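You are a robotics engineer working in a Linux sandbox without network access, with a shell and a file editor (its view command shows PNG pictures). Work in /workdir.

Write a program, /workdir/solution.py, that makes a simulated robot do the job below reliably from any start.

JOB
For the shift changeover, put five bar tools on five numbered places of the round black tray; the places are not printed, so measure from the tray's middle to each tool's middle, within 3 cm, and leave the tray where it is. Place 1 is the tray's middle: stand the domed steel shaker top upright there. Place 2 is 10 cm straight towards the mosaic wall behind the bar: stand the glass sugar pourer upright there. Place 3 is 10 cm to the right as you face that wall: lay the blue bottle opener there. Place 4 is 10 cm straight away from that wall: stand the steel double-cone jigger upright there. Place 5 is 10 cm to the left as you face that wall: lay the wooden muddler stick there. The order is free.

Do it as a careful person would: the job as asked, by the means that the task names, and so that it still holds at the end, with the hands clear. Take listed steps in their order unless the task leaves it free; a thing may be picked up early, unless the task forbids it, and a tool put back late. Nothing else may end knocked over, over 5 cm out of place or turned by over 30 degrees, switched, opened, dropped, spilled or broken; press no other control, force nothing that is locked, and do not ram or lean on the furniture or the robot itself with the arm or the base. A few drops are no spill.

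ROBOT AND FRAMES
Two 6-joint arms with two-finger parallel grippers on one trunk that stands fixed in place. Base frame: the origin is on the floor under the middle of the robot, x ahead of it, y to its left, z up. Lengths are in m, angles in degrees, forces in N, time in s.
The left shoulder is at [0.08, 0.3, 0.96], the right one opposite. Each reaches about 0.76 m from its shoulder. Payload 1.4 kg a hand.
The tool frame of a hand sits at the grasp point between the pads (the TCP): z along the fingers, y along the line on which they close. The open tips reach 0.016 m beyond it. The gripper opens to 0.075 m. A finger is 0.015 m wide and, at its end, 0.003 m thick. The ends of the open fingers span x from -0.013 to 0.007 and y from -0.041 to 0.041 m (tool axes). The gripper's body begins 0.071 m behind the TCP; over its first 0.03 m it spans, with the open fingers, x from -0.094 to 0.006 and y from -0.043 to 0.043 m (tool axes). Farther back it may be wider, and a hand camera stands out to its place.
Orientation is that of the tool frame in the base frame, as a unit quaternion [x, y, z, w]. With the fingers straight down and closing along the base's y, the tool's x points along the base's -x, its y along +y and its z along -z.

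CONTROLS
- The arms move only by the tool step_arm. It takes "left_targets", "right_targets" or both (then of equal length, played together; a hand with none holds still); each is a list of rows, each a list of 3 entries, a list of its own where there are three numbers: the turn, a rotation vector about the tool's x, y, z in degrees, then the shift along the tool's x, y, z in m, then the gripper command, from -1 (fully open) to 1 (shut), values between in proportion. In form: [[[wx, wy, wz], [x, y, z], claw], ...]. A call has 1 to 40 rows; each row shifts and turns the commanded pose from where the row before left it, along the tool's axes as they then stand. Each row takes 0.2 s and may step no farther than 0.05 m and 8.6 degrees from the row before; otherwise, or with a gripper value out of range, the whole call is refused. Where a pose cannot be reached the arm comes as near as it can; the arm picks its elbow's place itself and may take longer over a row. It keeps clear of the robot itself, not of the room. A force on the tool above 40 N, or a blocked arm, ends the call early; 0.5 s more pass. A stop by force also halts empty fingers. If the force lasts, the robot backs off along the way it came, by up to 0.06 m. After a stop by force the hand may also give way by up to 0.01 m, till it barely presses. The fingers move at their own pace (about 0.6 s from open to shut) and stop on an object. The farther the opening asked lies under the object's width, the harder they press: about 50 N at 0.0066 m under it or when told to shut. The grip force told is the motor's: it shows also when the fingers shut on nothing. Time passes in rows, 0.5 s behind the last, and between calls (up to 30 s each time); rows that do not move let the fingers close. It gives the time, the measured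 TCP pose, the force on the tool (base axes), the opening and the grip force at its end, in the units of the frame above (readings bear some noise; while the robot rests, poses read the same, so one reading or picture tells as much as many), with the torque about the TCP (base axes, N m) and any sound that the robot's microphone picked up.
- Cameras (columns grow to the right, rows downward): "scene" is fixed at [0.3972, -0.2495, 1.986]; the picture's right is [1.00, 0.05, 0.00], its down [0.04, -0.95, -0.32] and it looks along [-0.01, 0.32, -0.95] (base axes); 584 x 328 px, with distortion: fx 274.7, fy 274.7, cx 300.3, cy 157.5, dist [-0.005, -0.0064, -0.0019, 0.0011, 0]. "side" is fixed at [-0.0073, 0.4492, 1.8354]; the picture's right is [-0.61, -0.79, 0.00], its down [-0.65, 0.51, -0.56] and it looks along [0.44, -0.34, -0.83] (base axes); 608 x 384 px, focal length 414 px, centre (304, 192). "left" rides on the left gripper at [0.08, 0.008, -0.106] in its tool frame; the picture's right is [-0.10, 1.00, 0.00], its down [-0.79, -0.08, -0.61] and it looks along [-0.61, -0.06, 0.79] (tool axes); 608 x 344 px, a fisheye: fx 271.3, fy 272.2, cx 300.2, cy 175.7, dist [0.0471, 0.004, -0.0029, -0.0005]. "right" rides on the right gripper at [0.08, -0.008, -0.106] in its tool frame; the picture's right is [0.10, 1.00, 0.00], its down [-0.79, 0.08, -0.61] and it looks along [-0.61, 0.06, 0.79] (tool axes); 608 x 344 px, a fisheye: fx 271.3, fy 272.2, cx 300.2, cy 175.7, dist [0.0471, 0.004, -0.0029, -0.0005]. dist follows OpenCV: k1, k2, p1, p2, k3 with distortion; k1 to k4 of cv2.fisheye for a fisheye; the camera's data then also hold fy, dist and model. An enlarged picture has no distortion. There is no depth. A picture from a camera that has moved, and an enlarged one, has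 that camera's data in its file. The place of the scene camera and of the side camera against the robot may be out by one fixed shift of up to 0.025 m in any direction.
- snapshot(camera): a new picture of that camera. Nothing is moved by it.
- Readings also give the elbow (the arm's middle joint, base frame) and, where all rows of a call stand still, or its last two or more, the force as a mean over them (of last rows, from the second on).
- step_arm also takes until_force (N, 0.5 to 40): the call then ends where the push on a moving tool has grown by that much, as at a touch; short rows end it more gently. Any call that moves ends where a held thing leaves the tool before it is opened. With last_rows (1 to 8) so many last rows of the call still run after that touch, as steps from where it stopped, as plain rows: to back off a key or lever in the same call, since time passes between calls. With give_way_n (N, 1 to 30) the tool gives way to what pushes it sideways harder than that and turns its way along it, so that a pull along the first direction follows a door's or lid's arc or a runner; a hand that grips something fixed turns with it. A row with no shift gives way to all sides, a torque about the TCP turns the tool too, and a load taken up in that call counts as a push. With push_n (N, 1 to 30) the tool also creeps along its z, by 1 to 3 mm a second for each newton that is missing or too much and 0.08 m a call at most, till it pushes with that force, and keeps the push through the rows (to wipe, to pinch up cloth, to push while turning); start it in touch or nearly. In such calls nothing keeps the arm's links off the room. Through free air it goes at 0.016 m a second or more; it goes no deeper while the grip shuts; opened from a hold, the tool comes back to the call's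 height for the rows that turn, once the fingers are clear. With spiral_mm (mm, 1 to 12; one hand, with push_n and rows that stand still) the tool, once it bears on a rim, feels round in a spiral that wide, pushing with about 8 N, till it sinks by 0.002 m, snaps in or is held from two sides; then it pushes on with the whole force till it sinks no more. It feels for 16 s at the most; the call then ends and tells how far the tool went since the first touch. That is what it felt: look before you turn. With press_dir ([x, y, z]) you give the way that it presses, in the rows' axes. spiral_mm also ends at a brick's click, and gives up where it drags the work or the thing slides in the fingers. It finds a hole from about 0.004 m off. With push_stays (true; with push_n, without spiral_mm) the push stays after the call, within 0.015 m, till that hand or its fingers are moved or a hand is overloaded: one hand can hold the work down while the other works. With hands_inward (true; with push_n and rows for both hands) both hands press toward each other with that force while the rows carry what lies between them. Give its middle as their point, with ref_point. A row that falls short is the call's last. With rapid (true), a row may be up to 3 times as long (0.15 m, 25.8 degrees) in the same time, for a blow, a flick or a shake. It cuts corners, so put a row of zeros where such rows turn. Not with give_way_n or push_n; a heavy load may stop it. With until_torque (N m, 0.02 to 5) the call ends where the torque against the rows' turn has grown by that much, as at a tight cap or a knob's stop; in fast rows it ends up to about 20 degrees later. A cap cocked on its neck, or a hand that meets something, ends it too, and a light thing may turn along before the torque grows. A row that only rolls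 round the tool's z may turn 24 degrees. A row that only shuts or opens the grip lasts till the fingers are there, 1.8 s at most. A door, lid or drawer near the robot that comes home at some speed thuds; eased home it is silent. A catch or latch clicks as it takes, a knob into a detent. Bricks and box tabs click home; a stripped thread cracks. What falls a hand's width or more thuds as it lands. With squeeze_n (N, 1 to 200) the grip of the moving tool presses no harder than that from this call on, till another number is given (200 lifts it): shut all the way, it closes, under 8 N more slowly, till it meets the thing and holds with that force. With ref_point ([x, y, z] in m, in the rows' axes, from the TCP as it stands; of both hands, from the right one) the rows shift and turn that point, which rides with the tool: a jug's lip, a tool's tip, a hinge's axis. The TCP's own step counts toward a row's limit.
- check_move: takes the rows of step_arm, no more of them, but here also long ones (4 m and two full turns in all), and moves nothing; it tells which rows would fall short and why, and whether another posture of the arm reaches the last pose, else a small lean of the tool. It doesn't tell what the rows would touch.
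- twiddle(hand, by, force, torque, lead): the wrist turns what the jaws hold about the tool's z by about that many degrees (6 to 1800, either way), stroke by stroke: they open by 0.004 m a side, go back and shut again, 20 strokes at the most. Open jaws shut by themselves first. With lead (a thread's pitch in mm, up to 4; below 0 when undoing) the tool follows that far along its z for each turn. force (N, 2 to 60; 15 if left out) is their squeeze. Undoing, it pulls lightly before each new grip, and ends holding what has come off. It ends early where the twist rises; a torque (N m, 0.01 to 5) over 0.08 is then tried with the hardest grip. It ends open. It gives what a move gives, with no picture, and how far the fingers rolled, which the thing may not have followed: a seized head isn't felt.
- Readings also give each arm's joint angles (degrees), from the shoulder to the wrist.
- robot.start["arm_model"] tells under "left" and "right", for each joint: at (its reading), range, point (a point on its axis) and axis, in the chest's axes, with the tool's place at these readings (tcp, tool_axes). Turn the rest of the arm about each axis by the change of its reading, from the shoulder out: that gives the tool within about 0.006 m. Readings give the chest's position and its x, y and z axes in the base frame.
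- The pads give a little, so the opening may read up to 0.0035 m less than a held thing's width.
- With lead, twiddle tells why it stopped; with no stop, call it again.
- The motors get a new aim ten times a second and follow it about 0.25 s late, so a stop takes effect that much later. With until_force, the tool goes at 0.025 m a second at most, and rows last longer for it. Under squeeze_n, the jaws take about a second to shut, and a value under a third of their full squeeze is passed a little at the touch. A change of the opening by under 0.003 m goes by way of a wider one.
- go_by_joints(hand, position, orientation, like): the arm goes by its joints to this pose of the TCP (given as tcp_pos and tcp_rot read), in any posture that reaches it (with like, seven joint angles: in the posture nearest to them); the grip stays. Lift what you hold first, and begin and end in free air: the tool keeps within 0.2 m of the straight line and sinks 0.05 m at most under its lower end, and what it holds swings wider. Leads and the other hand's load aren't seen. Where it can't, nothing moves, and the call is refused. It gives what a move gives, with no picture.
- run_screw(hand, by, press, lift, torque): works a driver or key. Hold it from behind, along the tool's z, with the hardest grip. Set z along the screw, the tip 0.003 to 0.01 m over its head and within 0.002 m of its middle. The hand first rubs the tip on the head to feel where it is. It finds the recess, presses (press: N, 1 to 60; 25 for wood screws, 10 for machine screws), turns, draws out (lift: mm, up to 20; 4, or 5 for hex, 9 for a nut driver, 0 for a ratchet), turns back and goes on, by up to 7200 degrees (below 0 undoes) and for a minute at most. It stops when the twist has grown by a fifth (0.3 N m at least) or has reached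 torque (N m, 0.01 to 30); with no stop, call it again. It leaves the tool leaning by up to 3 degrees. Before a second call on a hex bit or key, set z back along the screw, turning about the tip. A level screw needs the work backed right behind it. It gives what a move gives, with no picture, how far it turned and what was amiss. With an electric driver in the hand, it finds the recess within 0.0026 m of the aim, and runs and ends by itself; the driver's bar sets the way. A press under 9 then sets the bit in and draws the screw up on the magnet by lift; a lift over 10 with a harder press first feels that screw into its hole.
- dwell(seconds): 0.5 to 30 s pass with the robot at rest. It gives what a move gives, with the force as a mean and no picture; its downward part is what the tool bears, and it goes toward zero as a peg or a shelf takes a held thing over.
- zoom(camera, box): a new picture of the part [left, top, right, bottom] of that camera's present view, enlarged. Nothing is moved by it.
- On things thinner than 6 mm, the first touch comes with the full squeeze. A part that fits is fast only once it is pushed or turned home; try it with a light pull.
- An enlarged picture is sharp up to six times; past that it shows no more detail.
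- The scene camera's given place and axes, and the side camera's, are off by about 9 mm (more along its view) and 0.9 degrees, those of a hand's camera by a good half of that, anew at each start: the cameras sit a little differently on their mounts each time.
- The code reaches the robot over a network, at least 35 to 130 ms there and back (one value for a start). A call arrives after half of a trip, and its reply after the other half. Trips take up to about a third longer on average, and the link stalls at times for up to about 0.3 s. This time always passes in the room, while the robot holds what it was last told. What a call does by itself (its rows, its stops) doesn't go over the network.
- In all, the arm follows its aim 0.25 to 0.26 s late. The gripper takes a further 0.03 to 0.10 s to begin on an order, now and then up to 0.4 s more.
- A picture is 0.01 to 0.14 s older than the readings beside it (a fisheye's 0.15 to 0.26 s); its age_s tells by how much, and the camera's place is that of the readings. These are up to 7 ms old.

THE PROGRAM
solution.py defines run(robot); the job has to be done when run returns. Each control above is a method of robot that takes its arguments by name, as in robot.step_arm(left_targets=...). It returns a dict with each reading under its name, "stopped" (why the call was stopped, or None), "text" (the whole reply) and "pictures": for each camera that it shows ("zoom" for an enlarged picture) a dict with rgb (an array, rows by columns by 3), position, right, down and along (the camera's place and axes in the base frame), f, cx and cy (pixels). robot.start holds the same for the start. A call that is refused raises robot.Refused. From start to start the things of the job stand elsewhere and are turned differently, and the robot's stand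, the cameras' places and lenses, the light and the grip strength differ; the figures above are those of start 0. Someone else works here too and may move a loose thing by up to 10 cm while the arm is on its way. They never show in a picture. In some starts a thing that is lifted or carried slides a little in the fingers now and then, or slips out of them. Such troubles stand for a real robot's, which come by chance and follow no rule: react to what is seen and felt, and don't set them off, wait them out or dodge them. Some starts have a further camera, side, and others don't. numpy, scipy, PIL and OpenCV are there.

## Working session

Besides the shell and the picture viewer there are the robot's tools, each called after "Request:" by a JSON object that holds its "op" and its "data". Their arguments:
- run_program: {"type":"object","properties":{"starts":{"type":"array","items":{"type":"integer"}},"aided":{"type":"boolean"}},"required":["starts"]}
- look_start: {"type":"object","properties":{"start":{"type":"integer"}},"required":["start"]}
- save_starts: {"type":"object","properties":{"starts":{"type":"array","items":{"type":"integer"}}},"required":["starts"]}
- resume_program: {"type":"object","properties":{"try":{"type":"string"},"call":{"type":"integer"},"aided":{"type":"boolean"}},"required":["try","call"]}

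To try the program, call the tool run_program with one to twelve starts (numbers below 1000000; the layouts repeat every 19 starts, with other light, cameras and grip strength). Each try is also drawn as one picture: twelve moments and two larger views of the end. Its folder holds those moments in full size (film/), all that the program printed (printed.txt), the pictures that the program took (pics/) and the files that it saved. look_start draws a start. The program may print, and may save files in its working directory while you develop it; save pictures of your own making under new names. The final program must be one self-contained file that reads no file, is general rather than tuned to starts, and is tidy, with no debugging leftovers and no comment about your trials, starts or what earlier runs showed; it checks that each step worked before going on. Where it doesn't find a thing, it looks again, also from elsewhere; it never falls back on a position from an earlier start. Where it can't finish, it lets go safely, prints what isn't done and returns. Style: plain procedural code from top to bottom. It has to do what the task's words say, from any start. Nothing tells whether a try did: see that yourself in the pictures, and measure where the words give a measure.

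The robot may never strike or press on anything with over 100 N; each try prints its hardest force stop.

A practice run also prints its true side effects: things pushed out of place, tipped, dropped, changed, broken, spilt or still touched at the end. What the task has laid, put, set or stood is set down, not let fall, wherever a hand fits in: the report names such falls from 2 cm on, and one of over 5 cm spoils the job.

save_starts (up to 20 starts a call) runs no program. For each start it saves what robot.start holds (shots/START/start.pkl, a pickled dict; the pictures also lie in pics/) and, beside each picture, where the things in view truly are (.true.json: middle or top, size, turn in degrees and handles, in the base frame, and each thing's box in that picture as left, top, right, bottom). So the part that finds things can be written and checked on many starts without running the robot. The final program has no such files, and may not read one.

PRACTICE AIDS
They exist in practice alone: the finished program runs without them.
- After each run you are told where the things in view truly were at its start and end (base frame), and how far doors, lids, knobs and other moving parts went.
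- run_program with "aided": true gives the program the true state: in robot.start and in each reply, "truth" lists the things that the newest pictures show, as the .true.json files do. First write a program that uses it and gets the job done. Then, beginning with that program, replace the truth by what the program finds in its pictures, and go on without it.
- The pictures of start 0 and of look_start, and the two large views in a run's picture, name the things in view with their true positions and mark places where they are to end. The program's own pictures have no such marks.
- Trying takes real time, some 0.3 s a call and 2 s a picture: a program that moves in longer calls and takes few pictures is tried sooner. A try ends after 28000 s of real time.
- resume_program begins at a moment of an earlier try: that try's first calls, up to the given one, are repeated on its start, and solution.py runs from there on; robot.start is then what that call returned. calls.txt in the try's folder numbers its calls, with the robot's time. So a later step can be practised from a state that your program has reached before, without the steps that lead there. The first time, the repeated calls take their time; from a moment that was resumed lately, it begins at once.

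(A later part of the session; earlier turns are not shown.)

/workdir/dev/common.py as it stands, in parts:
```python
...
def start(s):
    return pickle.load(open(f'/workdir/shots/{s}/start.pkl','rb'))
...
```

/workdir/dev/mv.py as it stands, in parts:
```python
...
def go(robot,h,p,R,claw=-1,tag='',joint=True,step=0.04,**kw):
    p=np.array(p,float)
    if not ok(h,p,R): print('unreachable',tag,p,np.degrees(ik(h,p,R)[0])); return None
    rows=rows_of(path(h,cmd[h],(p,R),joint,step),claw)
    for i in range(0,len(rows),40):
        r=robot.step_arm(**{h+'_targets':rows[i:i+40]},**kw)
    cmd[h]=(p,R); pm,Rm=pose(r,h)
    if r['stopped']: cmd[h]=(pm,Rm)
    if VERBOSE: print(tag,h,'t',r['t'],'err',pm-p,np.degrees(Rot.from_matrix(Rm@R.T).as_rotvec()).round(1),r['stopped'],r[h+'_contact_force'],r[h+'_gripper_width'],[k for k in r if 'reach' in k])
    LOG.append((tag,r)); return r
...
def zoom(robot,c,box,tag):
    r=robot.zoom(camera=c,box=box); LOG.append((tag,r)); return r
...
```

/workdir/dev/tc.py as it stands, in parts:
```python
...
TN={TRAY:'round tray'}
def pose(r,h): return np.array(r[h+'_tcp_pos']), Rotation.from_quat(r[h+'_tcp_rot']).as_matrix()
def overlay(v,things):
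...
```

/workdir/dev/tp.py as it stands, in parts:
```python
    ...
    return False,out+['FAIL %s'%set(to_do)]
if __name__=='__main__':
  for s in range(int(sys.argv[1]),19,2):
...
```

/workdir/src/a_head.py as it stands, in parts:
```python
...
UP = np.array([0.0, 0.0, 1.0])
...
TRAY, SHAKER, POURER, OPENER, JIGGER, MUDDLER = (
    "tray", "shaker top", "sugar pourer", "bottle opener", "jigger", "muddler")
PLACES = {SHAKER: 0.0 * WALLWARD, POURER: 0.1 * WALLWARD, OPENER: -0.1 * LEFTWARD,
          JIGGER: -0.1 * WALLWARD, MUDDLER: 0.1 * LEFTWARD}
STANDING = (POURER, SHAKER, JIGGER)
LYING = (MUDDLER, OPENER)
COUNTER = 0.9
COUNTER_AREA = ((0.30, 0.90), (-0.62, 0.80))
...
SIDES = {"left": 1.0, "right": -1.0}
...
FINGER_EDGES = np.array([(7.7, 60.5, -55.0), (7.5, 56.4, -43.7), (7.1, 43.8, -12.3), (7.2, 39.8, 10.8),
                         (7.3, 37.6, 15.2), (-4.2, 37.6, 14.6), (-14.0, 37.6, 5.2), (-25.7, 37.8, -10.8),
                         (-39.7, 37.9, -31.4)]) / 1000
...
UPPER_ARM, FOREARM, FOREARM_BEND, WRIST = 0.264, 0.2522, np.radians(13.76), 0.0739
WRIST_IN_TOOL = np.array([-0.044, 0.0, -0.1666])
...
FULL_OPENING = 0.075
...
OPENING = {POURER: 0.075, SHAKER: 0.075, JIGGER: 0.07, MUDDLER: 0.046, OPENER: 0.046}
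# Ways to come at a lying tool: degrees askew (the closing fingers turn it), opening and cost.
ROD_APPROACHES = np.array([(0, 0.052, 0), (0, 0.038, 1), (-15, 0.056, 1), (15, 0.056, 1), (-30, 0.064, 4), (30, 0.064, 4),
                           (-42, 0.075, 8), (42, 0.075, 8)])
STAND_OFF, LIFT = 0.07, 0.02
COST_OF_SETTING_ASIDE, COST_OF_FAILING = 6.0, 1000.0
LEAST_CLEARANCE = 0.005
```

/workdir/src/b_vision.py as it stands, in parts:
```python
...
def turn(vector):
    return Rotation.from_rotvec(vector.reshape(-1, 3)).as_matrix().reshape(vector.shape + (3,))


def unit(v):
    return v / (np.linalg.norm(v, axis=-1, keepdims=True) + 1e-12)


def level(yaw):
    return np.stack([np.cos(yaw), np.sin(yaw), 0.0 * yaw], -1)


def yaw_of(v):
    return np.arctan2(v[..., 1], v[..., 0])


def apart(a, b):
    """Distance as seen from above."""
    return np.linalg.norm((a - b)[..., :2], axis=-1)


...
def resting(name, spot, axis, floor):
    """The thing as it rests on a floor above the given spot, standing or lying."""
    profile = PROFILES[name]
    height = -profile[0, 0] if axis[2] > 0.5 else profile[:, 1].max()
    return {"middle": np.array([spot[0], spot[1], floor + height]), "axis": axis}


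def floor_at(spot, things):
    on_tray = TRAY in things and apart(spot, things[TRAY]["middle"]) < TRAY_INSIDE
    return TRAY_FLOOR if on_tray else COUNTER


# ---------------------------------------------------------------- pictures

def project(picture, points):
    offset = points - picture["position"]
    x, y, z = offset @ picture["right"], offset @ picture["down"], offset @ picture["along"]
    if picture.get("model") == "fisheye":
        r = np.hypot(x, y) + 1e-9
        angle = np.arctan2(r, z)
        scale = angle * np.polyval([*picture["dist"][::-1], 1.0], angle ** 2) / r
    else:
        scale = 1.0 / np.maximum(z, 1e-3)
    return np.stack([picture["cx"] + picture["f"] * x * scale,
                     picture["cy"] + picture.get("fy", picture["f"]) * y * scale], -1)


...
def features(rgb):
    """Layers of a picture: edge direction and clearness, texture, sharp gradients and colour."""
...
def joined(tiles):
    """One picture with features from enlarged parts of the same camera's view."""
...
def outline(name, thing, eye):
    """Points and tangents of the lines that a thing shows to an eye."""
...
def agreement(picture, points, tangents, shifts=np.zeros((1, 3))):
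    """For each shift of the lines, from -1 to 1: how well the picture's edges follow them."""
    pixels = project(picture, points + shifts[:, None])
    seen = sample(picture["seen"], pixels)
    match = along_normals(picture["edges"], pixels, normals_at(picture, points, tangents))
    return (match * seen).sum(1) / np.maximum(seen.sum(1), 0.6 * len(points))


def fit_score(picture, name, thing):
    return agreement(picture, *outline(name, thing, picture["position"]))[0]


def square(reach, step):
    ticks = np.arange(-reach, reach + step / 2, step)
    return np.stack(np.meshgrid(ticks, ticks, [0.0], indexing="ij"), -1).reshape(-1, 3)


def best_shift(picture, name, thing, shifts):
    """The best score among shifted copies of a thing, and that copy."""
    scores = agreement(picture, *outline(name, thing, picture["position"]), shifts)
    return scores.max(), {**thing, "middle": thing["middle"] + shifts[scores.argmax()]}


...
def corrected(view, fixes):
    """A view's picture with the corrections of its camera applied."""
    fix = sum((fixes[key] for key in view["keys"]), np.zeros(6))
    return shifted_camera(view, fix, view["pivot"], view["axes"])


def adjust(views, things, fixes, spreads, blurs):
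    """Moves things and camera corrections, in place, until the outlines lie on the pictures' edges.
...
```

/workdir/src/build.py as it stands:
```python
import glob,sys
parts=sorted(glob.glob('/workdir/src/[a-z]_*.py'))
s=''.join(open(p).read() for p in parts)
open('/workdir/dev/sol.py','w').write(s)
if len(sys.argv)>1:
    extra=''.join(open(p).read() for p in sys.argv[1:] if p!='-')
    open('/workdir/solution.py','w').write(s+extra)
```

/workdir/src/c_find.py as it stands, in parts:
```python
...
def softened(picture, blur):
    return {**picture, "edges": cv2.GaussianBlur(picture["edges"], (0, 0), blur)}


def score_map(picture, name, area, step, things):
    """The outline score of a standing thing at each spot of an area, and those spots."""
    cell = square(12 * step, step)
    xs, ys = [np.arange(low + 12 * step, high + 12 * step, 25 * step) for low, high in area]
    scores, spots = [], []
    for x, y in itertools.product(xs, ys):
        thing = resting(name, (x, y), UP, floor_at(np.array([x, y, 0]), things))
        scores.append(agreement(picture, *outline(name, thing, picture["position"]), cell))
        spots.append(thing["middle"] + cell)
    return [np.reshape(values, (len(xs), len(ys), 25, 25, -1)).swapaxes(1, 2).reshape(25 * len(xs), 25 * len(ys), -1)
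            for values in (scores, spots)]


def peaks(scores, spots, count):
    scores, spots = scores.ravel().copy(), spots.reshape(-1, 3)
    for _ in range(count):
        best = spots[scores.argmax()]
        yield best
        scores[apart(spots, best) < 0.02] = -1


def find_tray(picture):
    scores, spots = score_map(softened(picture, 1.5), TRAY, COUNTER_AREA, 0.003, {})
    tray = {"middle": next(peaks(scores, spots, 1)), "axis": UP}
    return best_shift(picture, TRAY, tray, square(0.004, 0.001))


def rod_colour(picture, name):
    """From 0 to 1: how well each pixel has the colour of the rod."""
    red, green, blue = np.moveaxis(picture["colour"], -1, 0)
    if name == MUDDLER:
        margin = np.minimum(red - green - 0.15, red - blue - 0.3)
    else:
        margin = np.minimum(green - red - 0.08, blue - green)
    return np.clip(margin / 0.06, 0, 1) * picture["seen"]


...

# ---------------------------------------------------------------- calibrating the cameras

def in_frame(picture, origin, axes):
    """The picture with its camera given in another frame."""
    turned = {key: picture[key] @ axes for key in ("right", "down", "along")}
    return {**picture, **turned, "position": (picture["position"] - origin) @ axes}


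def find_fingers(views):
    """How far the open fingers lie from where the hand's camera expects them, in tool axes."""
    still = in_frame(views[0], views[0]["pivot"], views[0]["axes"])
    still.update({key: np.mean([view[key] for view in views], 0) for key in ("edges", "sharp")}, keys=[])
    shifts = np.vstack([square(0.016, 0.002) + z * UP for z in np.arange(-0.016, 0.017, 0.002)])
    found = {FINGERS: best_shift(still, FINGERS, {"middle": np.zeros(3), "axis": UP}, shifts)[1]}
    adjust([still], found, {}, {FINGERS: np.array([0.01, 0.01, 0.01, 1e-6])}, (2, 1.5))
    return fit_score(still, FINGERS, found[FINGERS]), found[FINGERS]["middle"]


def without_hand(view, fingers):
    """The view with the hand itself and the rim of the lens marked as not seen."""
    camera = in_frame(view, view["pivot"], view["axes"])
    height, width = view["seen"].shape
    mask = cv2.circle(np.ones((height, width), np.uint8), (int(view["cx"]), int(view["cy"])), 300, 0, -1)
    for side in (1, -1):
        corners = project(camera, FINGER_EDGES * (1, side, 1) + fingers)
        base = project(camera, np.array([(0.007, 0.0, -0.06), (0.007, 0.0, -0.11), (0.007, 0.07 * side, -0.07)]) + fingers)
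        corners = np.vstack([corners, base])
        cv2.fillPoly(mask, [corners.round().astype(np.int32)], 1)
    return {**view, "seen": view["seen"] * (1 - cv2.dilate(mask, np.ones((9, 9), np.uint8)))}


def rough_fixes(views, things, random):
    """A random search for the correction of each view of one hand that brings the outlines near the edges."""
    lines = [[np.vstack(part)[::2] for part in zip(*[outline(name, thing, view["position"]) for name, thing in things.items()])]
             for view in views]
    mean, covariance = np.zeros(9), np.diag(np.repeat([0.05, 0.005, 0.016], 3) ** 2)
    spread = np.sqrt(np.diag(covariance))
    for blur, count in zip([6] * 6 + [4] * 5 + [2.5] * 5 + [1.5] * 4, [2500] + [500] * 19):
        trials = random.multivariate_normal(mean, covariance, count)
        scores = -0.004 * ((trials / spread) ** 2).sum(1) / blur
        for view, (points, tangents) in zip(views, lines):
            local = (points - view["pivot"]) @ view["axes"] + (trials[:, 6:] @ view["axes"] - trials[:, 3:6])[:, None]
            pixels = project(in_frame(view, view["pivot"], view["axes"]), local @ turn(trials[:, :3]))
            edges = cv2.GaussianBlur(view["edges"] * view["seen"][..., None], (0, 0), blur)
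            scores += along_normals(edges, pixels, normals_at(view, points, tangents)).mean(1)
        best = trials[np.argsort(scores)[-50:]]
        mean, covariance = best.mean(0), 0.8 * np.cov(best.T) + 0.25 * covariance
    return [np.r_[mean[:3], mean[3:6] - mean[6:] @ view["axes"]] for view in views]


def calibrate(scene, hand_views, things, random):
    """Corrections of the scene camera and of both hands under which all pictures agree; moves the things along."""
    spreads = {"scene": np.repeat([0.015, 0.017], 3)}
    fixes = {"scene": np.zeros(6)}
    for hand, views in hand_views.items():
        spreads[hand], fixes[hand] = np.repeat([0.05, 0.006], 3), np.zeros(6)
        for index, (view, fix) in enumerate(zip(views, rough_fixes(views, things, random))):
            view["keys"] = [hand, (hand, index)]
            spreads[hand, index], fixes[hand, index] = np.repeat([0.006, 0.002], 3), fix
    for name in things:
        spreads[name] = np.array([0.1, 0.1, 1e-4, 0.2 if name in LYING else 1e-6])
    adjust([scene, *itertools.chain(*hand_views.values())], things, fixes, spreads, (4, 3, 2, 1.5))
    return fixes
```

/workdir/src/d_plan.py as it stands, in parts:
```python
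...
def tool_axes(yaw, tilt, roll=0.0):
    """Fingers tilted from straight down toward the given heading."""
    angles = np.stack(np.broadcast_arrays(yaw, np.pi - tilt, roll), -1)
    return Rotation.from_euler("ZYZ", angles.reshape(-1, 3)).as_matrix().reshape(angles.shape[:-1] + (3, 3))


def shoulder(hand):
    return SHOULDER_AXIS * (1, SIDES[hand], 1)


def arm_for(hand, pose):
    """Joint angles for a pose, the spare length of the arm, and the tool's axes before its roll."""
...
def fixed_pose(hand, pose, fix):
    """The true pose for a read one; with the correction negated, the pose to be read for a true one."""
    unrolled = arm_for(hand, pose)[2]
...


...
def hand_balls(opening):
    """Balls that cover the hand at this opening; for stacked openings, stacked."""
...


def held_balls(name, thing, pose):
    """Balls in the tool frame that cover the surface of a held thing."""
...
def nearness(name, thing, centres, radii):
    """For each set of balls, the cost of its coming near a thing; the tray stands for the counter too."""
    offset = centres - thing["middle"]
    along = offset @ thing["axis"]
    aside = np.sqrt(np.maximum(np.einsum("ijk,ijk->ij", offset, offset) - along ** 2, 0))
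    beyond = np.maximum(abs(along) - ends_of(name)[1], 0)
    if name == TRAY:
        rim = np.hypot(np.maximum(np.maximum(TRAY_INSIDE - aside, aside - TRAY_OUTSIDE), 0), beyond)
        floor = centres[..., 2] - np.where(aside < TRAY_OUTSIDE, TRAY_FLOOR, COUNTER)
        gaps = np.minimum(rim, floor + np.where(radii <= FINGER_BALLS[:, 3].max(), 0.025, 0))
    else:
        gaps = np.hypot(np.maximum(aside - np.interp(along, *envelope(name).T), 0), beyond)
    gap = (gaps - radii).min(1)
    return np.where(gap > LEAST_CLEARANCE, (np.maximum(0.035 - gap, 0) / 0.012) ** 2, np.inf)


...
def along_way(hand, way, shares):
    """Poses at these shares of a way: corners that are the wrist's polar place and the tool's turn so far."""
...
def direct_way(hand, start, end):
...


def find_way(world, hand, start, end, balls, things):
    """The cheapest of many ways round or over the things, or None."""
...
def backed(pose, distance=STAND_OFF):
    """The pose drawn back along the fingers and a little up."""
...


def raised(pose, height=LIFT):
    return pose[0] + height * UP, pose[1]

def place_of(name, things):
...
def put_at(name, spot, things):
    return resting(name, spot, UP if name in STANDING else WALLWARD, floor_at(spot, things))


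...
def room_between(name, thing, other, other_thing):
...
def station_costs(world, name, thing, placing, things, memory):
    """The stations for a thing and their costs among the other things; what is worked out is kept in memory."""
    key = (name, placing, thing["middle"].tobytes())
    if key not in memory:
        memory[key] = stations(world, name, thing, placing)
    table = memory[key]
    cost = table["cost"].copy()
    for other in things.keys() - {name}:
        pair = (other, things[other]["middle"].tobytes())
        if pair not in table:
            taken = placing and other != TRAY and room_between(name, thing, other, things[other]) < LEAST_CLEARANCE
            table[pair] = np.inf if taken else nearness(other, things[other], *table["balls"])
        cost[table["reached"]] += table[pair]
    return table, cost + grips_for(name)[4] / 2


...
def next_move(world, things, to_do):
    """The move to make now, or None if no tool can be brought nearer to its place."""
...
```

```bash
cd /workdir/src; python - <<'E'
s=open('d_plan.py').read()
s=s.replace("return np.where(gap > LEAST_CLEARANCE, (np.maximum(0.035 - gap, 0) / 0.012) ** 2, np.inf)",
"cost = (np.maximum(0.035 - gap, 0) / 0.012) ** 2 + (np.maximum(0.008 - gap, 0) / 0.001) ** 2\n    return np.where(gap > 0, cost, np.inf)")
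s=s.replace("room_between(name, thing, other, things[other]) < LEAST_CLEARANCE","room_between(name, thing, other, things[other]) < 0.005")
open('d_plan.py','w').write(s)
s=open('a_head.py').read()
s=s.replace("LEAST_CLEARANCE = 0.005\n","")
s=s.replace('''[(0, 0.052, 0), (0, 0.038, 1), (-15, 0.056, 1), (15, 0.056, 1), (-30, 0.064, 4), (30, 0.064, 4),
                           (-42, 0.075, 8), (42, 0.075, 8)]''','''[(0, 0.052, 0), (0, 0.038, 1), (0, 0.03, 4), (-15, 0.056, 1), (15, 0.056, 1),
                           (-30, 0.064, 4), (30, 0.064, 4), (-42, 0.075, 8), (42, 0.075, 8)]''')
s+='''# The least and the greatest opening at which the shut fingers hold the thing.
HELD_WIDTH = {POURER: (0.045, 0.071), SHAKER: (0.035, 0.055), JIGGER: (0.022, 0.048), MUDDLER: (0.012, 0.03),
              OPENER: (0.011, 0.03)}
FOUND_SCORE, SEEN_SCORE = 0.55, 0.4
GOOD_ENOUGH, ALLOWED = 0.018, 0.03
'''
open('a_head.py','w').write(s)

s=open('c_find.py').read()
i=s.index('def find_tray'); j=s.index('def rod_colour')
s=s[:i]+'''def find_tray(picture, area):
    scores, spots = score_map(softened(picture, 1.5), TRAY, area, 0.003, {})
    tray = {"middle": next(peaks(scores, spots, 1)), "axis": UP}
    return best_shift(picture, TRAY, tray, square(0.004, 0.001))


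'''+s[j:]
i=s.index('# ---------------------------------------------------------------- calibrating')
s=s[:i]+'''def find(picture, name, area, things):
    if name == TRAY:
        return find_tray(picture, area)
    return (find_rod if name in LYING else find_steel)(picture, name, area, things)


def find_all(picture, expected):
    """The things in a picture: first where they are expected, then farther off, then anywhere."""
    things = {}
    for reach in (0.024, 0.149, None):
        for name in (TRAY, *LYING, *STANDING):
            if name not in things and (reach is None or name in expected):
                area = COUNTER_AREA if reach is None else np.add.outer(expected[name]["middle"][:2], (-reach, reach))
                score, thing = find(picture, name, area, things)
                if score > FOUND_SCORE:
                    things[name] = resting(name, thing["middle"], thing["axis"], floor_at(thing["middle"], things, name))
    return things


def find_close_up(view, name, thing):
    """The thing near where it is expected in a hand's view, with a score; its height is measured too."""
    shifts = np.vstack([square(0.026, 0.002) + z * UP for z in (-0.008, -0.004, 0, 0.004, 0.008)])
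    doubt = 0.01 * ((shifts / (0.008, 0.008, 0.004)) ** 2).sum(1)
    options = []
    for yaw in np.radians([-8, -4, 0, 4, 8] if name in LYING else [0]):
        turned = {**thing, "axis": turn(yaw * UP) @ thing["axis"]}
        scores = agreement(view, *outline(name, turned, view["position"]), shifts) - doubt
        options.append((scores.max(), {**turned, "middle": thing["middle"] + shifts[scores.argmax()]}))
    found = {name: max(options, key=lambda option: option[0])[1]}
    adjust([{**view, "keys": []}], found, {}, {name: np.array([0.004, 0.004, 0.002, 0.05])}, (2.5, 1.5))
    return fit_score(view, name, found[name]), found[name]


'''+s[i:]
s=s.replace('''    still = in_frame(views[0], views[0]["pivot"], views[0]["axes"])
''','''    still = in_frame(views[0], views[0]["pivot"], views[0]["tool"])
''')
s=s.replace('''    """The view with the hand itself and the rim of the lens marked as not seen."""
    camera = in_frame(view, view["pivot"], view["axes"])
''','''    """The view with its camera placed by the fingers, and the hand and the lens's rim marked as not seen."""
    view = {**view, "position": view["position"] - view["tool"] @ fingers}
    camera = in_frame(view, view["pivot"], view["tool"])
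''')
s=s.replace('''        corners = project(camera, FINGER_EDGES * (1, side, 1) + fingers)
        base = project(camera, np.array([(0.007, 0.0, -0.06), (0.007, 0.0, -0.11), (0.007, 0.07 * side, -0.07)]) + fingers)
        corners = np.vstack([corners, base])
''','''        finger = FINGER_EDGES - (0, (FULL_OPENING - view["opening"]) / 2, 0)
        body = [(0.007, 0.0, -0.06), (0.007, 0.0, -0.11), (0.007, 0.07, -0.07)]
        corners = project(camera, np.vstack([finger, body]) * (1, side, 1))
''')
s=s.replace('np.diag(np.repeat([0.05, 0.005, 0.016], 3) ** 2)','np.diag(np.repeat([0.05, 0.004, 0.016], 3) ** 2)').replace('np.repeat([0.05, 0.006], 3)','np.repeat([0.05, 0.004], 3)')
s=s.replace('floor_at(np.array([x, y, 0]), things)','floor_at(np.array([x, y, 0]), things, name)').replace('floor_at(spot, things))','floor_at(spot, things, name))')
open('c_find.py','w').write(s)
s=open('b_vision.py').read()
s=s.replace('''def floor_at(spot, things):
    on_tray = TRAY in things and''','''def floor_at(spot, things, name):
    on_tray = name != TRAY and TRAY in things and''')
open('b_vision.py','w').write(s)
s=open('d_plan.py').read()
s=s.replace('floor_at(spot, things))','floor_at(spot, things, name))')
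open('d_plan.py','w').write(s)
E
cat > e_move.py <<'E'


# ---------------------------------------------------------------- moving the arms
# For each hand, world keeps the true pose it is meant to have ("aim"), what is added to that against
# sag and friction ("trim"), and the pose and opening last commanded ("command", "opening").

def read_pose(world, hand):
    reading = world["reading"]
    return np.array(reading[hand + "_tcp_pos"]), Rotation.from_quat(reading[hand + "_tcp_rot"]).as_matrix()


def true_pose(world, hand):
    return fixed_pose(hand, read_pose(world, hand), world["fixes"][hand])


def take_over(world, hand):
    """Goes on from where the hand is."""
    world["command"][hand], world["aim"][hand] = read_pose(world, hand), true_pose(world, hand)
    world["trim"][hand] = np.zeros(3)


def play(robot, world, hand, rows, **options):
    """Runs rows of turn and shift; returns whether all of them ran."""
    claw = 1 - 2 * world["opening"][hand] / FULL_OPENING
    for first in range(0, len(rows), 40):
        targets = [[list(row[:3]), list(row[3:]), claw] for row in np.asarray(rows, float)[first:first + 40].tolist()]
        world["reading"] = robot.step_arm(**{hand + "_targets": targets}, **options)
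        if world["reading"]["stopped"] or any("out of reach" in key for key in world["reading"]):
            take_over(world, hand)
            return False
    return True


def within_reach(hand, poses):
    """The poses, drawn toward the shoulder where the arm is too short."""
    lacking = np.maximum(0.002 - arm_for(hand, poses)[1], 0)
    inward = unit(shoulder(hand) - poses[0] - poses[1] @ (WRIST_IN_TOOL - WRIST * UP))
    return poses[0] + lacking[:, None] * inward, poses[1]


def follow(robot, world, hand, way, speed, **options):
    """Takes the hand along a way at this speed, starting and ending gently; returns whether it got there."""
    shares = np.linspace(0, 1, 121)
    positions, axes = along_way(hand, way, shares)
    turns = Rotation.from_matrix(axes[:-1].swapaxes(1, 2) @ axes[1:]).magnitude()
    seconds = np.r_[0, np.cumsum(np.hypot(np.linalg.norm(np.diff(positions, axis=0), axis=1), 0.3 * turns))] / speed
    count = int(seconds[-1] / 0.2) + 3
    pace = np.minimum(np.minimum(np.arange(count) + 1, np.arange(count, 0, -1)), 3)
    poses = along_way(hand, way, np.interp(np.cumsum(pace) / pace.sum() * seconds[-1], seconds, shares))
    positions, axes = fixed_pose(hand, poses, -world["fixes"][hand])
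    positions, axes = within_reach(hand, (positions + world["trim"][hand], axes))
    rows = []
    for position, frame in zip(positions, axes):
        before, frame_before = world["command"][hand]
        rows.append([*Rotation.from_matrix(frame_before.T @ frame).as_rotvec(degrees=True),
                     *((position - before) @ frame_before)])
        world["command"][hand] = position, frame
    world["aim"][hand] = way[1]
    return play(robot, world, hand, rows + [np.zeros(6)], **options)


def go_straight(robot, world, hand, pose, speed=0.06, **options):
    return follow(robot, world, hand, direct_way(hand, world["aim"][hand], pose), speed, **options)


def go_round(robot, world, hand, pose, balls, things, speed=0.17):
    """Takes the hand to a pose on a way that keeps clear of the things."""
    way = find_way(world, hand, world["aim"][hand], pose, balls, things)
    return way is not None and follow(robot, world, hand, way, speed)


def miss(world, hand):
    return world["aim"][hand][0] - true_pose(world, hand)[0]


def add_trim(world, hand, share=1.0):
    world["trim"][hand] = np.clip(world["trim"][hand] + share * miss(world, hand), -0.03, 0.03)


def settle(robot, world, hand, tolerance, tries=4):
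    """Trims the command until the hand rests at its aim."""
    for _ in range(tries):
        if np.linalg.norm(miss(world, hand)) < tolerance:
            break
        add_trim(world, hand)
        if not go_straight(robot, world, hand, world["aim"][hand]):
            return False
    return True


def set_opening(robot, world, hand, opening):
    """Moves the fingers and returns the opening they reach."""
    world["opening"][hand] = opening
    play(robot, world, hand, [np.zeros(6)])
    return world["reading"][hand + "_gripper_width"]


def parked_pose(hand):
    """Beside the robot, out of the scene camera's view of the counter."""
    side = SIDES[hand]
    return np.array([0.085, 0.58 * side, 1.12]), tool_axes(np.radians(85) * side, np.radians(25))


def park(robot, world, hand):
    position, axes = parked_pose(hand)
    world["trim"][hand] = world["trim"][hand] * UP
    done = go_round(robot, world, hand, (position, axes), hand_balls(world["opening"][hand]), world["things"])
    if done:
        command = fixed_pose(hand, (position, axes), -world["fixes"][hand])
        world["reading"] = robot.go_by_joints(hand=hand, position=command[0].tolist(),
                                              orientation=Rotation.from_matrix(command[1]).as_quat().tolist())
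        world["command"][hand], world["trim"][hand] = command, np.zeros(3)
    return done


# ---------------------------------------------------------------- looking

def zoom_boxes(picture):
    """Parts of a fixed camera's view that cover the counter at about a millimetre to a pixel."""
    size = np.array(picture["rgb"].shape[1::-1])
    width, height = (size * picture["f"] / 1000).astype(int)
    spots = np.stack(np.meshgrid(*[np.arange(*ends, 0.02) for ends in COUNTER_AREA], [COUNTER + 0.05]), -1)
    pixels = project(picture, spots.reshape(-1, 3))
    pixels = pixels[((pixels > 0) & (pixels < size - 4)).all(1)]
    boxes = []
    while len(pixels):
        top = min(int(pixels[:, 1].min()), size[1] - height)
        in_row = pixels[:, 1] < top + height - 3
        for left in range(int(pixels[in_row, 0].min()), int(pixels[in_row, 0].max()) + 1, width - 4):
            left = min(left, size[0] - width)
            boxes.append([int(left), int(top), int(left + width), int(top + height)])
        pixels = pixels[~in_row]
    return boxes


def scene_view(robot):
    boxes = zoom_boxes(robot.start["pictures"]["scene"])
    view = joined([robot.zoom(camera="scene", box=box)["pictures"]["zoom"] for box in boxes])
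    return {**view, "keys": ["scene"], "pivot": view["position"], "axes": np.eye(3)}


def hand_view(robot, world, hand):
    picture = robot.snapshot(camera=hand)["pictures"][hand]
    pose = read_pose(world, hand)
    return {**picture, **features(picture["rgb"]), "keys": [hand], "pivot": pose[0], "tool": pose[1],
            "axes": arm_for(hand, pose)[2], "opening": world["reading"][hand + "_gripper_width"]}


def overview_poses(hand, tray):
    """Poses high over the counter from which the hand's camera sees the tray and the things on its side."""
    side = SIDES[hand]
    bearing, far = yaw_of(tray - shoulder(hand)), apart(tray, shoulder(hand))
    for aside, out, height, tilt, roll in ((30, 0.33, 1.11, 22, 20), (0, far - 0.19, 1.11, 25, 0),
                                           (0, far - 0.22, 1.13, 32, -25)):
        yaw = bearing + side * np.radians(aside)
        position = shoulder(hand) * (1, 1, 0) + np.clip(out, 0.31, 0.40) * level(yaw) + height * UP
        yield position, tool_axes(yaw, np.radians(tilt), side * np.radians(roll))


def overviews(robot, world, hand):
    views = []
    for pose in overview_poses(hand, world["things"][TRAY]["middle"]):
        if go_round(robot, world, hand, pose, hand_balls(FULL_OPENING), world["things"]):
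            views.append(hand_view(robot, world, hand))
    park(robot, world, hand)
    return views


def first_survey(robot, world):
    """Finds the things and calibrates the cameras and the hands on them."""
    scene = scene_view(robot)
    world["things"] = find_all(scene, {})
    hand_views = {}
    for hand in SIDES:
        views = overviews(robot, world, hand)
        world["fingers"][hand] = find_fingers(views)[1]
        hand_views[hand] = [without_hand(view, world["fingers"][hand]) for view in views]
    world["fixes"] = calibrate(scene, hand_views, world["things"], world["random"])
    for hand in SIDES:
        world["aim"][hand] = fixed_pose(hand, world["command"][hand], world["fixes"][hand])


def survey(robot, world):
    """Finds the things anew with the scene camera."""
    scene = scene_view(robot)
    things = find_all(corrected(scene, world["fixes"]), world["things"])
    spreads = {name: np.array([0.004, 0.004, 1e-5, 0.05]) for name in things}
    adjust([scene], things, world["fixes"], spreads, (2, 1.5))
    world["things"] = things


# ---------------------------------------------------------------- handling a tool

def carried_along(pose, name, before, after):
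    """The pose that holds a thing at its new place as the given one did at its old."""
    yaw = yaw_of(after["axis"]) - yaw_of(before["axis"]) if name in LYING else 0.0
    rotation = turn(yaw * UP)
    return after["middle"] + rotation @ (pose[0] - before["middle"]), rotation @ pose[1]


def pick(robot, world, move):
    """Looks at the tool from close by and grips it; returns the balls that cover it in the hand, or None."""
    name, hand, things = move["name"], move["hand"], world["things"]
    world["opening"][hand] = move["opening"]
    if not go_round(robot, world, hand, backed(move["pick"]), hand_balls(move["opening"]), things):
        return None
    view = corrected(without_hand(hand_view(robot, world, hand), world["fingers"][hand]), world["fixes"])
    score, seen = find_close_up(view, name, things[name])
    if score < SEEN_SCORE:
        return None
    grip = carried_along(move["pick"], name, things[name], seen)
    for distance in (0.055, 0.025, 0.0):
        add_trim(world, hand)
        if not go_straight(robot, world, hand, backed(grip, distance)):
            return None
    if not settle(robot, world, hand, 0.0025):
        return None
    least, greatest = HELD_WIDTH[name]
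    if not least < set_opening(robot, world, hand, 0.0) < greatest:
        return None
    return held_balls(name, move["goal"], move["place"])


def set_down(robot, world, hand, pose):
    add_trim(world, hand)
    go_straight(robot, world, hand, raised(pose, 0.009), 0.03)
    for height in (0.006, 0.003, 0, -0.003, -0.006, -0.009):
        go_straight(robot, world, hand, raised(pose, height), 0.03)


def transfer(robot, world, move):
    """Makes one move and parks the hand."""
    name, hand = move["name"], move["hand"]
    others = {other: thing for other, thing in world["things"].items() if other != name}
    held = pick(robot, world, move)
    if held is not None:
        balls = np.vstack([hand_balls(HELD_WIDTH[name][1]), held])
        if go_straight(robot, world, hand, raised(world["aim"][hand]), 0.04) and settle(robot, world, hand, 0.006, 1):
            if go_round(robot, world, hand, raised(move["place"]), balls, others, 0.11):
                settle(robot, world, hand, 0.004, 2)
                set_down(robot, world, hand, move["place"])
                world["things"][name] = move["goal"]
    set_opening(robot, world, hand, OPENING[name])
    go_straight(robot, world, hand, backed(world["aim"][hand]))
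    park(robot, world, hand)


def misplaced(things, tolerance):
    return frozenset(name for name in PLACES if name not in things
                     or apart(things[name]["middle"], place_of(name, things)) > tolerance)


def run(robot):
    world = {"reading": robot.start, "things": {}, "fixes": {hand: np.zeros(6) for hand in SIDES}, "fingers": {},
             "command": {}, "aim": {}, "trim": {}, "opening": dict.fromkeys(SIDES, FULL_OPENING),
             "random": np.random.default_rng(0)}
    for hand in SIDES:
        take_over(world, hand)
        pose = world["aim"][hand]
        go_straight(robot, world, hand, raised(pose, max(0.0, COUNTER + 0.095 - pose[0][2])), 0.12)
        park(robot, world, hand)
    first_survey(robot, world)
    for _ in range(9):
        to_do = misplaced(world["things"], GOOD_ENOUGH) & set(world["things"])
        move = next_move(world, world["things"], to_do)
        if move is None:
            break
        transfer(robot, world, move)
        survey(robot, world)
    for name in misplaced(world["things"], ALLOWED):
        print("Not done: the", name, "is not on its place.")
E
cat > ../dev/wrap.py <<'E'


# ======== development logging (not part of the final program)
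import pickle as _pk, time as _tm, traceback as _tb, copy as _cp
_LOG = []
class _Spy:
    def __init__(s, r): s.r = r; s.start = r.start; s.Refused = r.Refused
    def __getattr__(s, n):
        f = getattr(s.r, n)
        def g(**k):
            try: r = f(**k)
            except s.r.Refused as e:
                _LOG.append(('refused', n, k, str(e))); raise
            _LOG.append(('call', n, k, _slim(r))); return r
        return g
def _slim(r):
    r = dict(r); r['pictures'] = {c: {**p, 'rgb': cv2.imencode('.png', p['rgb'])[1].tobytes()} for c, p in (r.get('pictures') or {}).items()}
    return r
def _note(name, what):
    f = globals()[name]
    def g(*a, **k):
        _LOG.append(('enter', name)); t = _tm.process_time(); r = f(*a, **k)
        _LOG.append(('note', name, _cp.deepcopy(what(a, r)), _tm.process_time() - t)); return r
    globals()[name] = g
_note('next_move', lambda a, r: (r, a[1]))
_note('find', lambda a, r: (a[1], r))
_note('find_close_up', lambda a, r: (a[1], a[2], r))
_note('find_fingers', lambda a, r: r)
_note('calibrate', lambda a, r: (r, a[2]))
_note('survey', lambda a, r: a[1]['things'])
_note('find_way', lambda a, r: r is not None)
_note('follow', lambda a, r: (a[2], a[3][1], true_pose(a[1], a[2]), a[1]['trim'][a[2]], r))
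for _n in ('pick', 'set_down', 'park'): _note(_n, lambda a, r: r is not None and r is not False)
_run = run
def run(robot):
    _LOG.append(('start', _slim(robot.start)))
    try: _run(_Spy(robot))
    except Exception: print(_tb.format_exc()[-900:])
    _pk.dump(_LOG, open('log.pkl', 'wb'))
E
python build.py ../dev/wrap.py; cd ../dev; python -c "import sol"; df -h /workdir | tail -1
```

```text
/dev/vda        252G  2.2G   79G   3% /
```

Request:
{"op": "run_program", "data": {"starts": [2], "aided": true}}

```text
start 2: the program ran to its end; ended at 237 s after 148 calls; force stops 0; side effects: none; picture: runs/009_start2/film.png
truly, at the start (base frame, m): shaker top middle [0.507, -0.153, 0.946], turned 44.0 degrees; round tray middle [0.476, 0.127, 0.912], turned -90.0 degrees; sugar pourer middle [0.649, -0.229, 0.967], turned -172.0 degrees; bottle opener middle [0.528, -0.409, 0.912], turned 0.0 degrees; jigger middle [0.622, 0.547, 0.944], turned -95.0 degrees; muddler middle [0.561, 0.379, 0.914], turned 0.0 degrees
truly, at the end (base frame, m): shaker top middle [0.507, -0.153, 0.946], turned 44.0 degrees; round tray middle [0.476, 0.127, 0.912], turned -90.0 degrees; sugar pourer middle [0.556, 0.114, 0.971], turned -144.0 degrees; bottle opener middle [0.528, -0.409, 0.912], turned 0.0 degrees; jigger middle [0.622, 0.547, 0.944], turned -95.0 degrees; muddler middle [0.472, 0.22, 0.918], turned -2.0 degrees
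Not done: the shaker top is not on its place.
Not done: the bottle opener is not on its place.
Not done: the jigger is not on its place.
```

View /workdir/runs/009_start2/film.png

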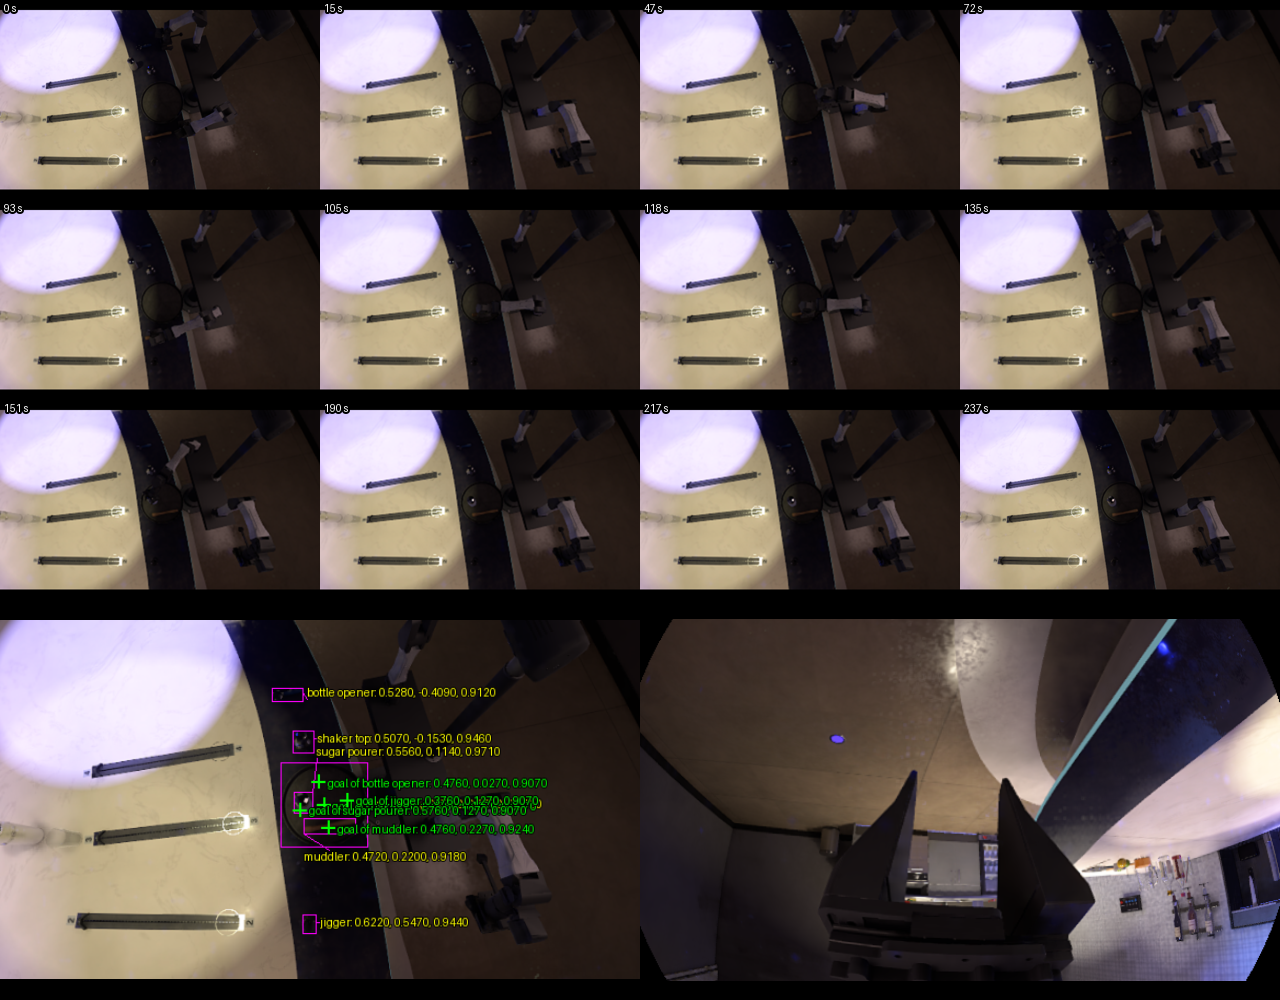

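```bash
cd /workdir/dev; cat > lg.py <<'E'
import pickle,sys,glob,numpy as np,cv2
from sol import *
np.set_printoptions(linewidth=220,precision=1,suppress=True)
def mm(v): return '['+' '.join('%d'%round(x*1000) for x in v)+']'
def f1(v): return '['+' '.join('%.0f'%x for x in v)+']'
def path_of(a): return sorted(glob.glob(f'/workdir/runs/{a}*/log.pkl' if '_' not in a else f'/workdir/runs/{a}/log.pkl'))[-1]
def load(a): return pickle.load(open(path_of(a),'rb'))
def unslim(r):
    r=dict(r); r['pictures']={c:{**p,'rgb':cv2.imdecode(np.frombuffer(p['rgb'],np.uint8),1)} for c,p in r['pictures'].items()}; return r
def show(L,lo=0,hi=9999,moves=True):
    n=0; last=None
    for e in L:
        if e[0]=='call':
            n+=1
            if 't' in e[3]: last=e[3]
        if not lo<=n<=hi: continue
        if e[0]=='refused': print('REFUSED',e[1],e[3])
        if e[0]=='call':
            r=e[3]; odd=[k for k in r if 'reach' in k or 'sound' in k or 'heard' in k]
            if r.get('stopped') or odd: print(n,e[1],'STOP',r.get('stopped'),[(k,r[k]) for k in odd])
            if e[1]=='step_arm' and moves:
                h='left' if 'left_targets' in e[2] else 'right'; rows=e[2][h+'_targets']
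                if len(rows)==1: print(n,h,'claw %.2f'%rows[0][2],'w',r[h+'_gripper_width'],'grip',r[h+'_finger_force'],'F',f1(r[h+'_contact_force']))
        if e[0]=='note':
            k,v=e[1],e[2]
            if k=='follow' and moves: print(n,' t%.0f'%last['t'],v[0][0],'aim',mm(v[1][0]),'err',mm(v[2][0]-v[1][0]),'rot %.1f'%np.degrees(Rotation.from_matrix(v[2][1].T@v[1][1]).magnitude()),'trim',mm(v[3]),'F',f1(last[v[0]+'_contact_force']),'w %.1f'%(last[v[0]+'_gripper_width']*1000),'' if v[4] else 'FAILED')
            if k=='next_move' and v[0]: m=v[0]; print(n,'MOVE',m['name'],m['hand'],'tilt %.0f'%np.degrees(np.arccos(-m['pick'][1][2,2])),'cost %.1f'%m['cost'],mm(m['pick'][0]),mm(m['place'][0]),'%.0fs'%e[3])
            if k=='find_close_up': print(n,'LOOK',v[0],'%.2f'%v[2][0],'shift',mm(v[2][1]['middle']-v[1]['middle']),'yaw %.0f'%np.degrees(yaw_of(v[2][1]['axis'])))
            if k=='survey': print(n,'SURVEY',' '.join('%s %s'%(a[:4],mm(t['middle'][:2])) for a,t in v.items()),'%.0fs'%e[3])
            if k=='find' and (v[1][0]<0.7 or not moves and 0): print(n,'  find',v[0],'%.2f'%v[1][0],mm(v[1][1]['middle']))
            if k=='calibrate': print(n,'CAL',*[(a,v[0][a]*np.repeat([57.3,1000],3)) for a in SIDES],' '.join('%s %s'%(a[:4],mm(t['middle'][:2])) for a,t in v[1].items()))
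            if k in('find_way','pick','park') and not v: print(n,k,'FAILED')
if __name__=='__main__':
    a=sys.argv[2:]
    show(load(sys.argv[1]),int(a[0]) if a else 0,int(a[1]) if a else 9999,bool(a))
E
python lg.py 009 0 100
```

```text
1  t2 l aim [295 378 995] err [-1 -1 -6] rot 0.7 trim [0 0 0] F [0 -1 -2] w 74.9 
2  t7 l aim [85 580 1120] err [1 -1 -1] rot 0.7 trim [0 0 0] F [1 0 -0] w 74.9 
4  t10 r aim [290 -375 995] err [0 1 -5] rot 0.6 trim [0 0 0] F [-0 -1 -1] w 75.0 
5  t15 r aim [85 -580 1120] err [0 0 0] rot 0.5 trim [0 0 0] F [1 3 -5] w 75.0 
14  t42 l aim [388 334 1110] err [0 2 0] rot 0.4 trim [0 0 0] F [-4 1 -6] w 74.9 
16  t44 l aim [343 174 1110] err [-1 0 -2] rot 0.4 trim [0 0 0] F [3 -2 3] w 74.9 
18  t47 l aim [343 174 1130] err [0 -1 -2] rot 0.7 trim [0 0 0] F [0 -2 1] w 74.9 
20  t53 l aim [85 580 1120] err [4 0 0] rot 0.3 trim [0 0 0] F [0 2 1] w 74.9 
22  t60 r aim [379 -217 1110] err [-1 0 0] rot 0.5 trim [0 0 0] F [-1 -1 0] w 75.0 
23 find_way FAILED
24  t65 r aim [322 -41 1130] err [1 -4 0] rot 0.4 trim [0 0 0] F [-2 -2 -2] w 75.0 
26  t72 r aim [85 -580 1120] err [1 1 -1] rot 0.5 trim [0 0 0] F [0 -0 2] w 75.0 
27 CAL ('left', array([-0.6,  4.1, -1. ,  1.3, -0.6,  1.5])) ('right', array([  0.1,  -4.1,  -2.2,  -8. ,   2.4, -10.5])) tray [479 124] mudd [560 379] bott [538 -414] suga [659 -233] shak [514 -157] jigg [619 548]
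27 MOVE muddler left tilt 30 cost 0.4 [560 379 920] [479 218 927] 1s
28  t87 l aim [534 378 985] err [-3 1 -1] rot 0.3 trim [0 0 0] F [-4 -1 -2] w 51.9 
29 LOOK muddler 0.90 shift [8 2 0] yaw 0
30  t90 l aim [547 381 972] err [2 0 3] rot 0.6 trim [3 -1 1] F [-0 -0 1] w 51.9 
31  t91 l aim [558 381 944] err [0 1 5] rot 0.7 trim [1 -1 -2] F [0 -0 1] w 51.9 
32  t93 l aim [567 381 920] err [0 1 3] rot 0.5 trim [1 -2 -8] F [-3 1 2] w 51.9 
33  t94 l aim [567 381 920] err [0 1 3] rot 0.5 trim [1 -2 -10] F [-1 1 4] w 51.9 
34  t96 l aim [567 381 920] err [0 0 2] rot 0.6 trim [1 -3 -13] F [-3 0 5] w 51.9 
35 left claw 1.00 w 0.0172 grip 54.0 F [-2 0 5]
36  t99 l aim [567 381 940] err [-1 0 -13] rot 0.4 trim [1 -3 -13] F [-5 -0 -2] w 17.2 
37  t100 l aim [567 381 940] err [-1 0 -1] rot 0.4 trim [3 -3 0] F [-6 -1 -2] w 17.2 
38  t104 l aim [479 218 947] err [1 0 -6] rot 1.3 trim [3 -3 0] F [5 1 0] w 17.0 
39  t105 l aim [479 218 947] err [0 0 -3] rot 1.3 trim [1 -2 6] F [2 0 -2] w 17.0 
40  t107 l aim [479 218 936] err [0 -1 6] rot 1.0 trim [2 -2 9] F [4 0 0] w 17.0 
41  t108 l aim [479 218 933] err [1 -2 8] rot 0.8 trim [2 -2 9] F [2 -0 0] w 17.0 
42  t110 l aim [479 218 930] err [0 -2 7] rot 0.7 trim [2 -2 9] F [3 -0 0] w 17.0 
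43  t111 l aim [479 218 927] err [1 -2 9] rot 0.6 trim [2 -2 9] F [0 1 1] w 17.0 
44  t112 l aim [479 218 924] err [1 -2 11] rot 0.4 trim [2 -2 9] F [2 -1 1] w 17.0 
45  t114 l aim [479 218 921] err [1 -2 12] rot 0.3 trim [2 -2 9] F [2 0 1] w 17.0 
46  t115 l aim [479 218 918] err [2 -2 14] rot 0.2 trim [2 -2 9] F [0 1 2] w 17.0 
47 left claw -0.23 w 0.046 grip 0.0 F [-1 0 2]
48  t118 l aim [453 218 983] err [1 -2 3] rot 1.1 trim [2 -2 9] F [1 1 -3] w 46.0 
49  t124 l aim [85 580 1120] err [1 -2 9] rot 0.3 trim [0 0 9] F [0 -1 -2] w 46.0 
57   find muddler 0.65 [474 217 921]
57   find bottle opener 0.61 [540 -412 912]
57 SURVEY tray [479 124] mudd [473 218] bott [539 -414] suga [659 -233] shak [514 -157] jigg [619 548] 3s
57 MOVE sugar pourer right tilt 75 cost 1.4 [659 -233 1019] [579 124 1026] 1s
58  t135 r aim [602 -243 1059] err [-3 -2 -1] rot 0.7 trim [0 0 0] F [-4 -1 -0] w 75.0 
59 LOOK sugar pourer 0.49 shift [14 10 -4] yaw 0
60  t137 r aim [628 -231 1046] err [0 0 1] rot 0.9 trim [3 2 1] F [-5 -0 -1] w 75.0 
61  t139 r aim [652 -227 1029] err [2 0 1] rot 0.8 trim [3 2 1] F [-6 -1 -0] w 75.0 
62  t140 r aim [673 -223 1015] err [0 0 1] rot 0.8 trim [2 2 0] F [-5 -1 0] w 75.0 
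63 right claw 1.00 w 0.0507 grip 54.2 F [-3 -1 0]
64  t144 r aim [673 -223 1035] err [-1 -1 -17] rot 2.5 trim [2 2 0] F [-4 0 -4] w 50.7 
65  t145 r aim [673 -223 1035] err [-6 -1 -16] rot 5.3 trim [3 2 17] F [-6 -0 -6] w 50.7 
66  t151 r aim [579 124 1046] err [-5 -7 -19] rot 7.1 trim [3 2 17] F [-7 -6 -6] w 50.7 
67  t152 r aim [579 124 1046] err [2 3 -14] rot 7.8 trim [8 9 30] F [6 5 -2] w 50.7 
68  t154 r aim [579 124 1046] err [3 3 -17] rot 7.3 trim [6 6 30] F [12 10 -2] w 50.7 
69  t155 r aim [579 124 1035] err [1 1 -8] rot 6.1 trim [4 3 30] F [7 6 -0] w 50.7 
70  t157 r aim [579 124 1032] err [0 0 -5] rot 5.4 trim [4 3 30] F [7 6 -0] w 50.7 
71  t158 r aim [579 124 1029] err [1 0 -2] rot 5.2 trim [4 3 30] F [6 7 -1] w 50.7 
72  t159 r aim [579 124 1026] err [1 0 1] rot 4.9 trim [4 3 30] F [7 5 -1] w 50.7 
73  t161 r aim [579 124 1024] err [2 1 4] rot 4.5 trim [4 3 30] F [6 4 0] w 50.7 
74  t162 r aim [579 124 1020] err [3 1 7] rot 3.9 trim [4 3 30] F [6 5 1] w 50.7 
75  t164 r aim [579 124 1018] err [3 2 9] rot 3.3 trim [4 3 30] F [6 4 0] w 50.7 
76 step_arm STOP None [('right hand out of reach, approached as far as the arm can', "row 1 (row 1: the arm can't take that pose from this posture; short by 0.0 m and 3.0 degrees)")]
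76 right claw -1.00 w 0.0747 grip 0.1 F [2 1 0]
77  t168 r aim [539 91 1068] err [5 4 18] rot 0.2 trim [0 0 0] F [5 5 2] w 74.7 
78 step_arm STOP None [('right hand out of reach, approached as far as the arm can', 'row 34 (row 34: joint 4 at its end (1 is at the shoulder); short by 0.013 m and 2.0 degrees)')]
78  t175 r aim [85 -580 1120] err [37 11 20] rot 7.1 trim [0 0 0] F [-0 3 -4] w 74.7 FAILED
78 park FAILED
85   find muddler 0.64 [472 219 921]
85   find bottle opener 0.60 [539 -414 912]
85 SURVEY tray [479 124] mudd [473 218] bott [539 -414] suga [559 111] shak [514 -157] jigg [618 548] 4s
85 MOVE bottle opener right tilt 33 cost 1.0 [513 -416 920] [453 24 927] 1s
85 find_way FAILED
85 pick FAILED
86 right claw -0.23 w 0.0456 grip 0.0 F [1 2 -3]
87 step_arm STOP None [('right hand out of reach, approached as far as the arm can', 'row 2 (row 2: joint 4 at its end (1 is at the shoulder); short by 0.009 m and 0.0 degrees)')]
87  t182 r aim [116 -546 1206] err [7 -23 -66] rot 0.3 trim [0 0 0] F [0 4 -4] w 45.6 FAILED
87 find_way FAILED
87 park FAILED
94   find muddler 0.64 [472 217 921]
94   find bottle opener 0.60 [540 -414 912]
94 SURVEY tray [479 124] mudd [473 218] bott [539 -414] suga [559 112] shak [514 -157] jigg [619 548] 4s
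94 MOVE bottle opener right tilt 33 cost 1.0 [513 -416 920] [453 24 927] 1s
94 find_way FAILED
94 pick FAILED
95 right claw -0.23 w 0.0456 grip 0.1 F [1 -0 -0]
96 step_arm STOP None [('right hand out of reach, approached as far as the arm can', 'row 2 (row 2: joint 4 at its end (1 is at the shoulder); short by 0.009 m and 0.0 degrees)')]
96  t191 r aim [115 -547 1207] err [7 -22 -66] rot 0.1 trim [0 0 0] F [0 -1 -0] w 45.6 FAILED
96 find_way FAILED
96 park FAILED
```

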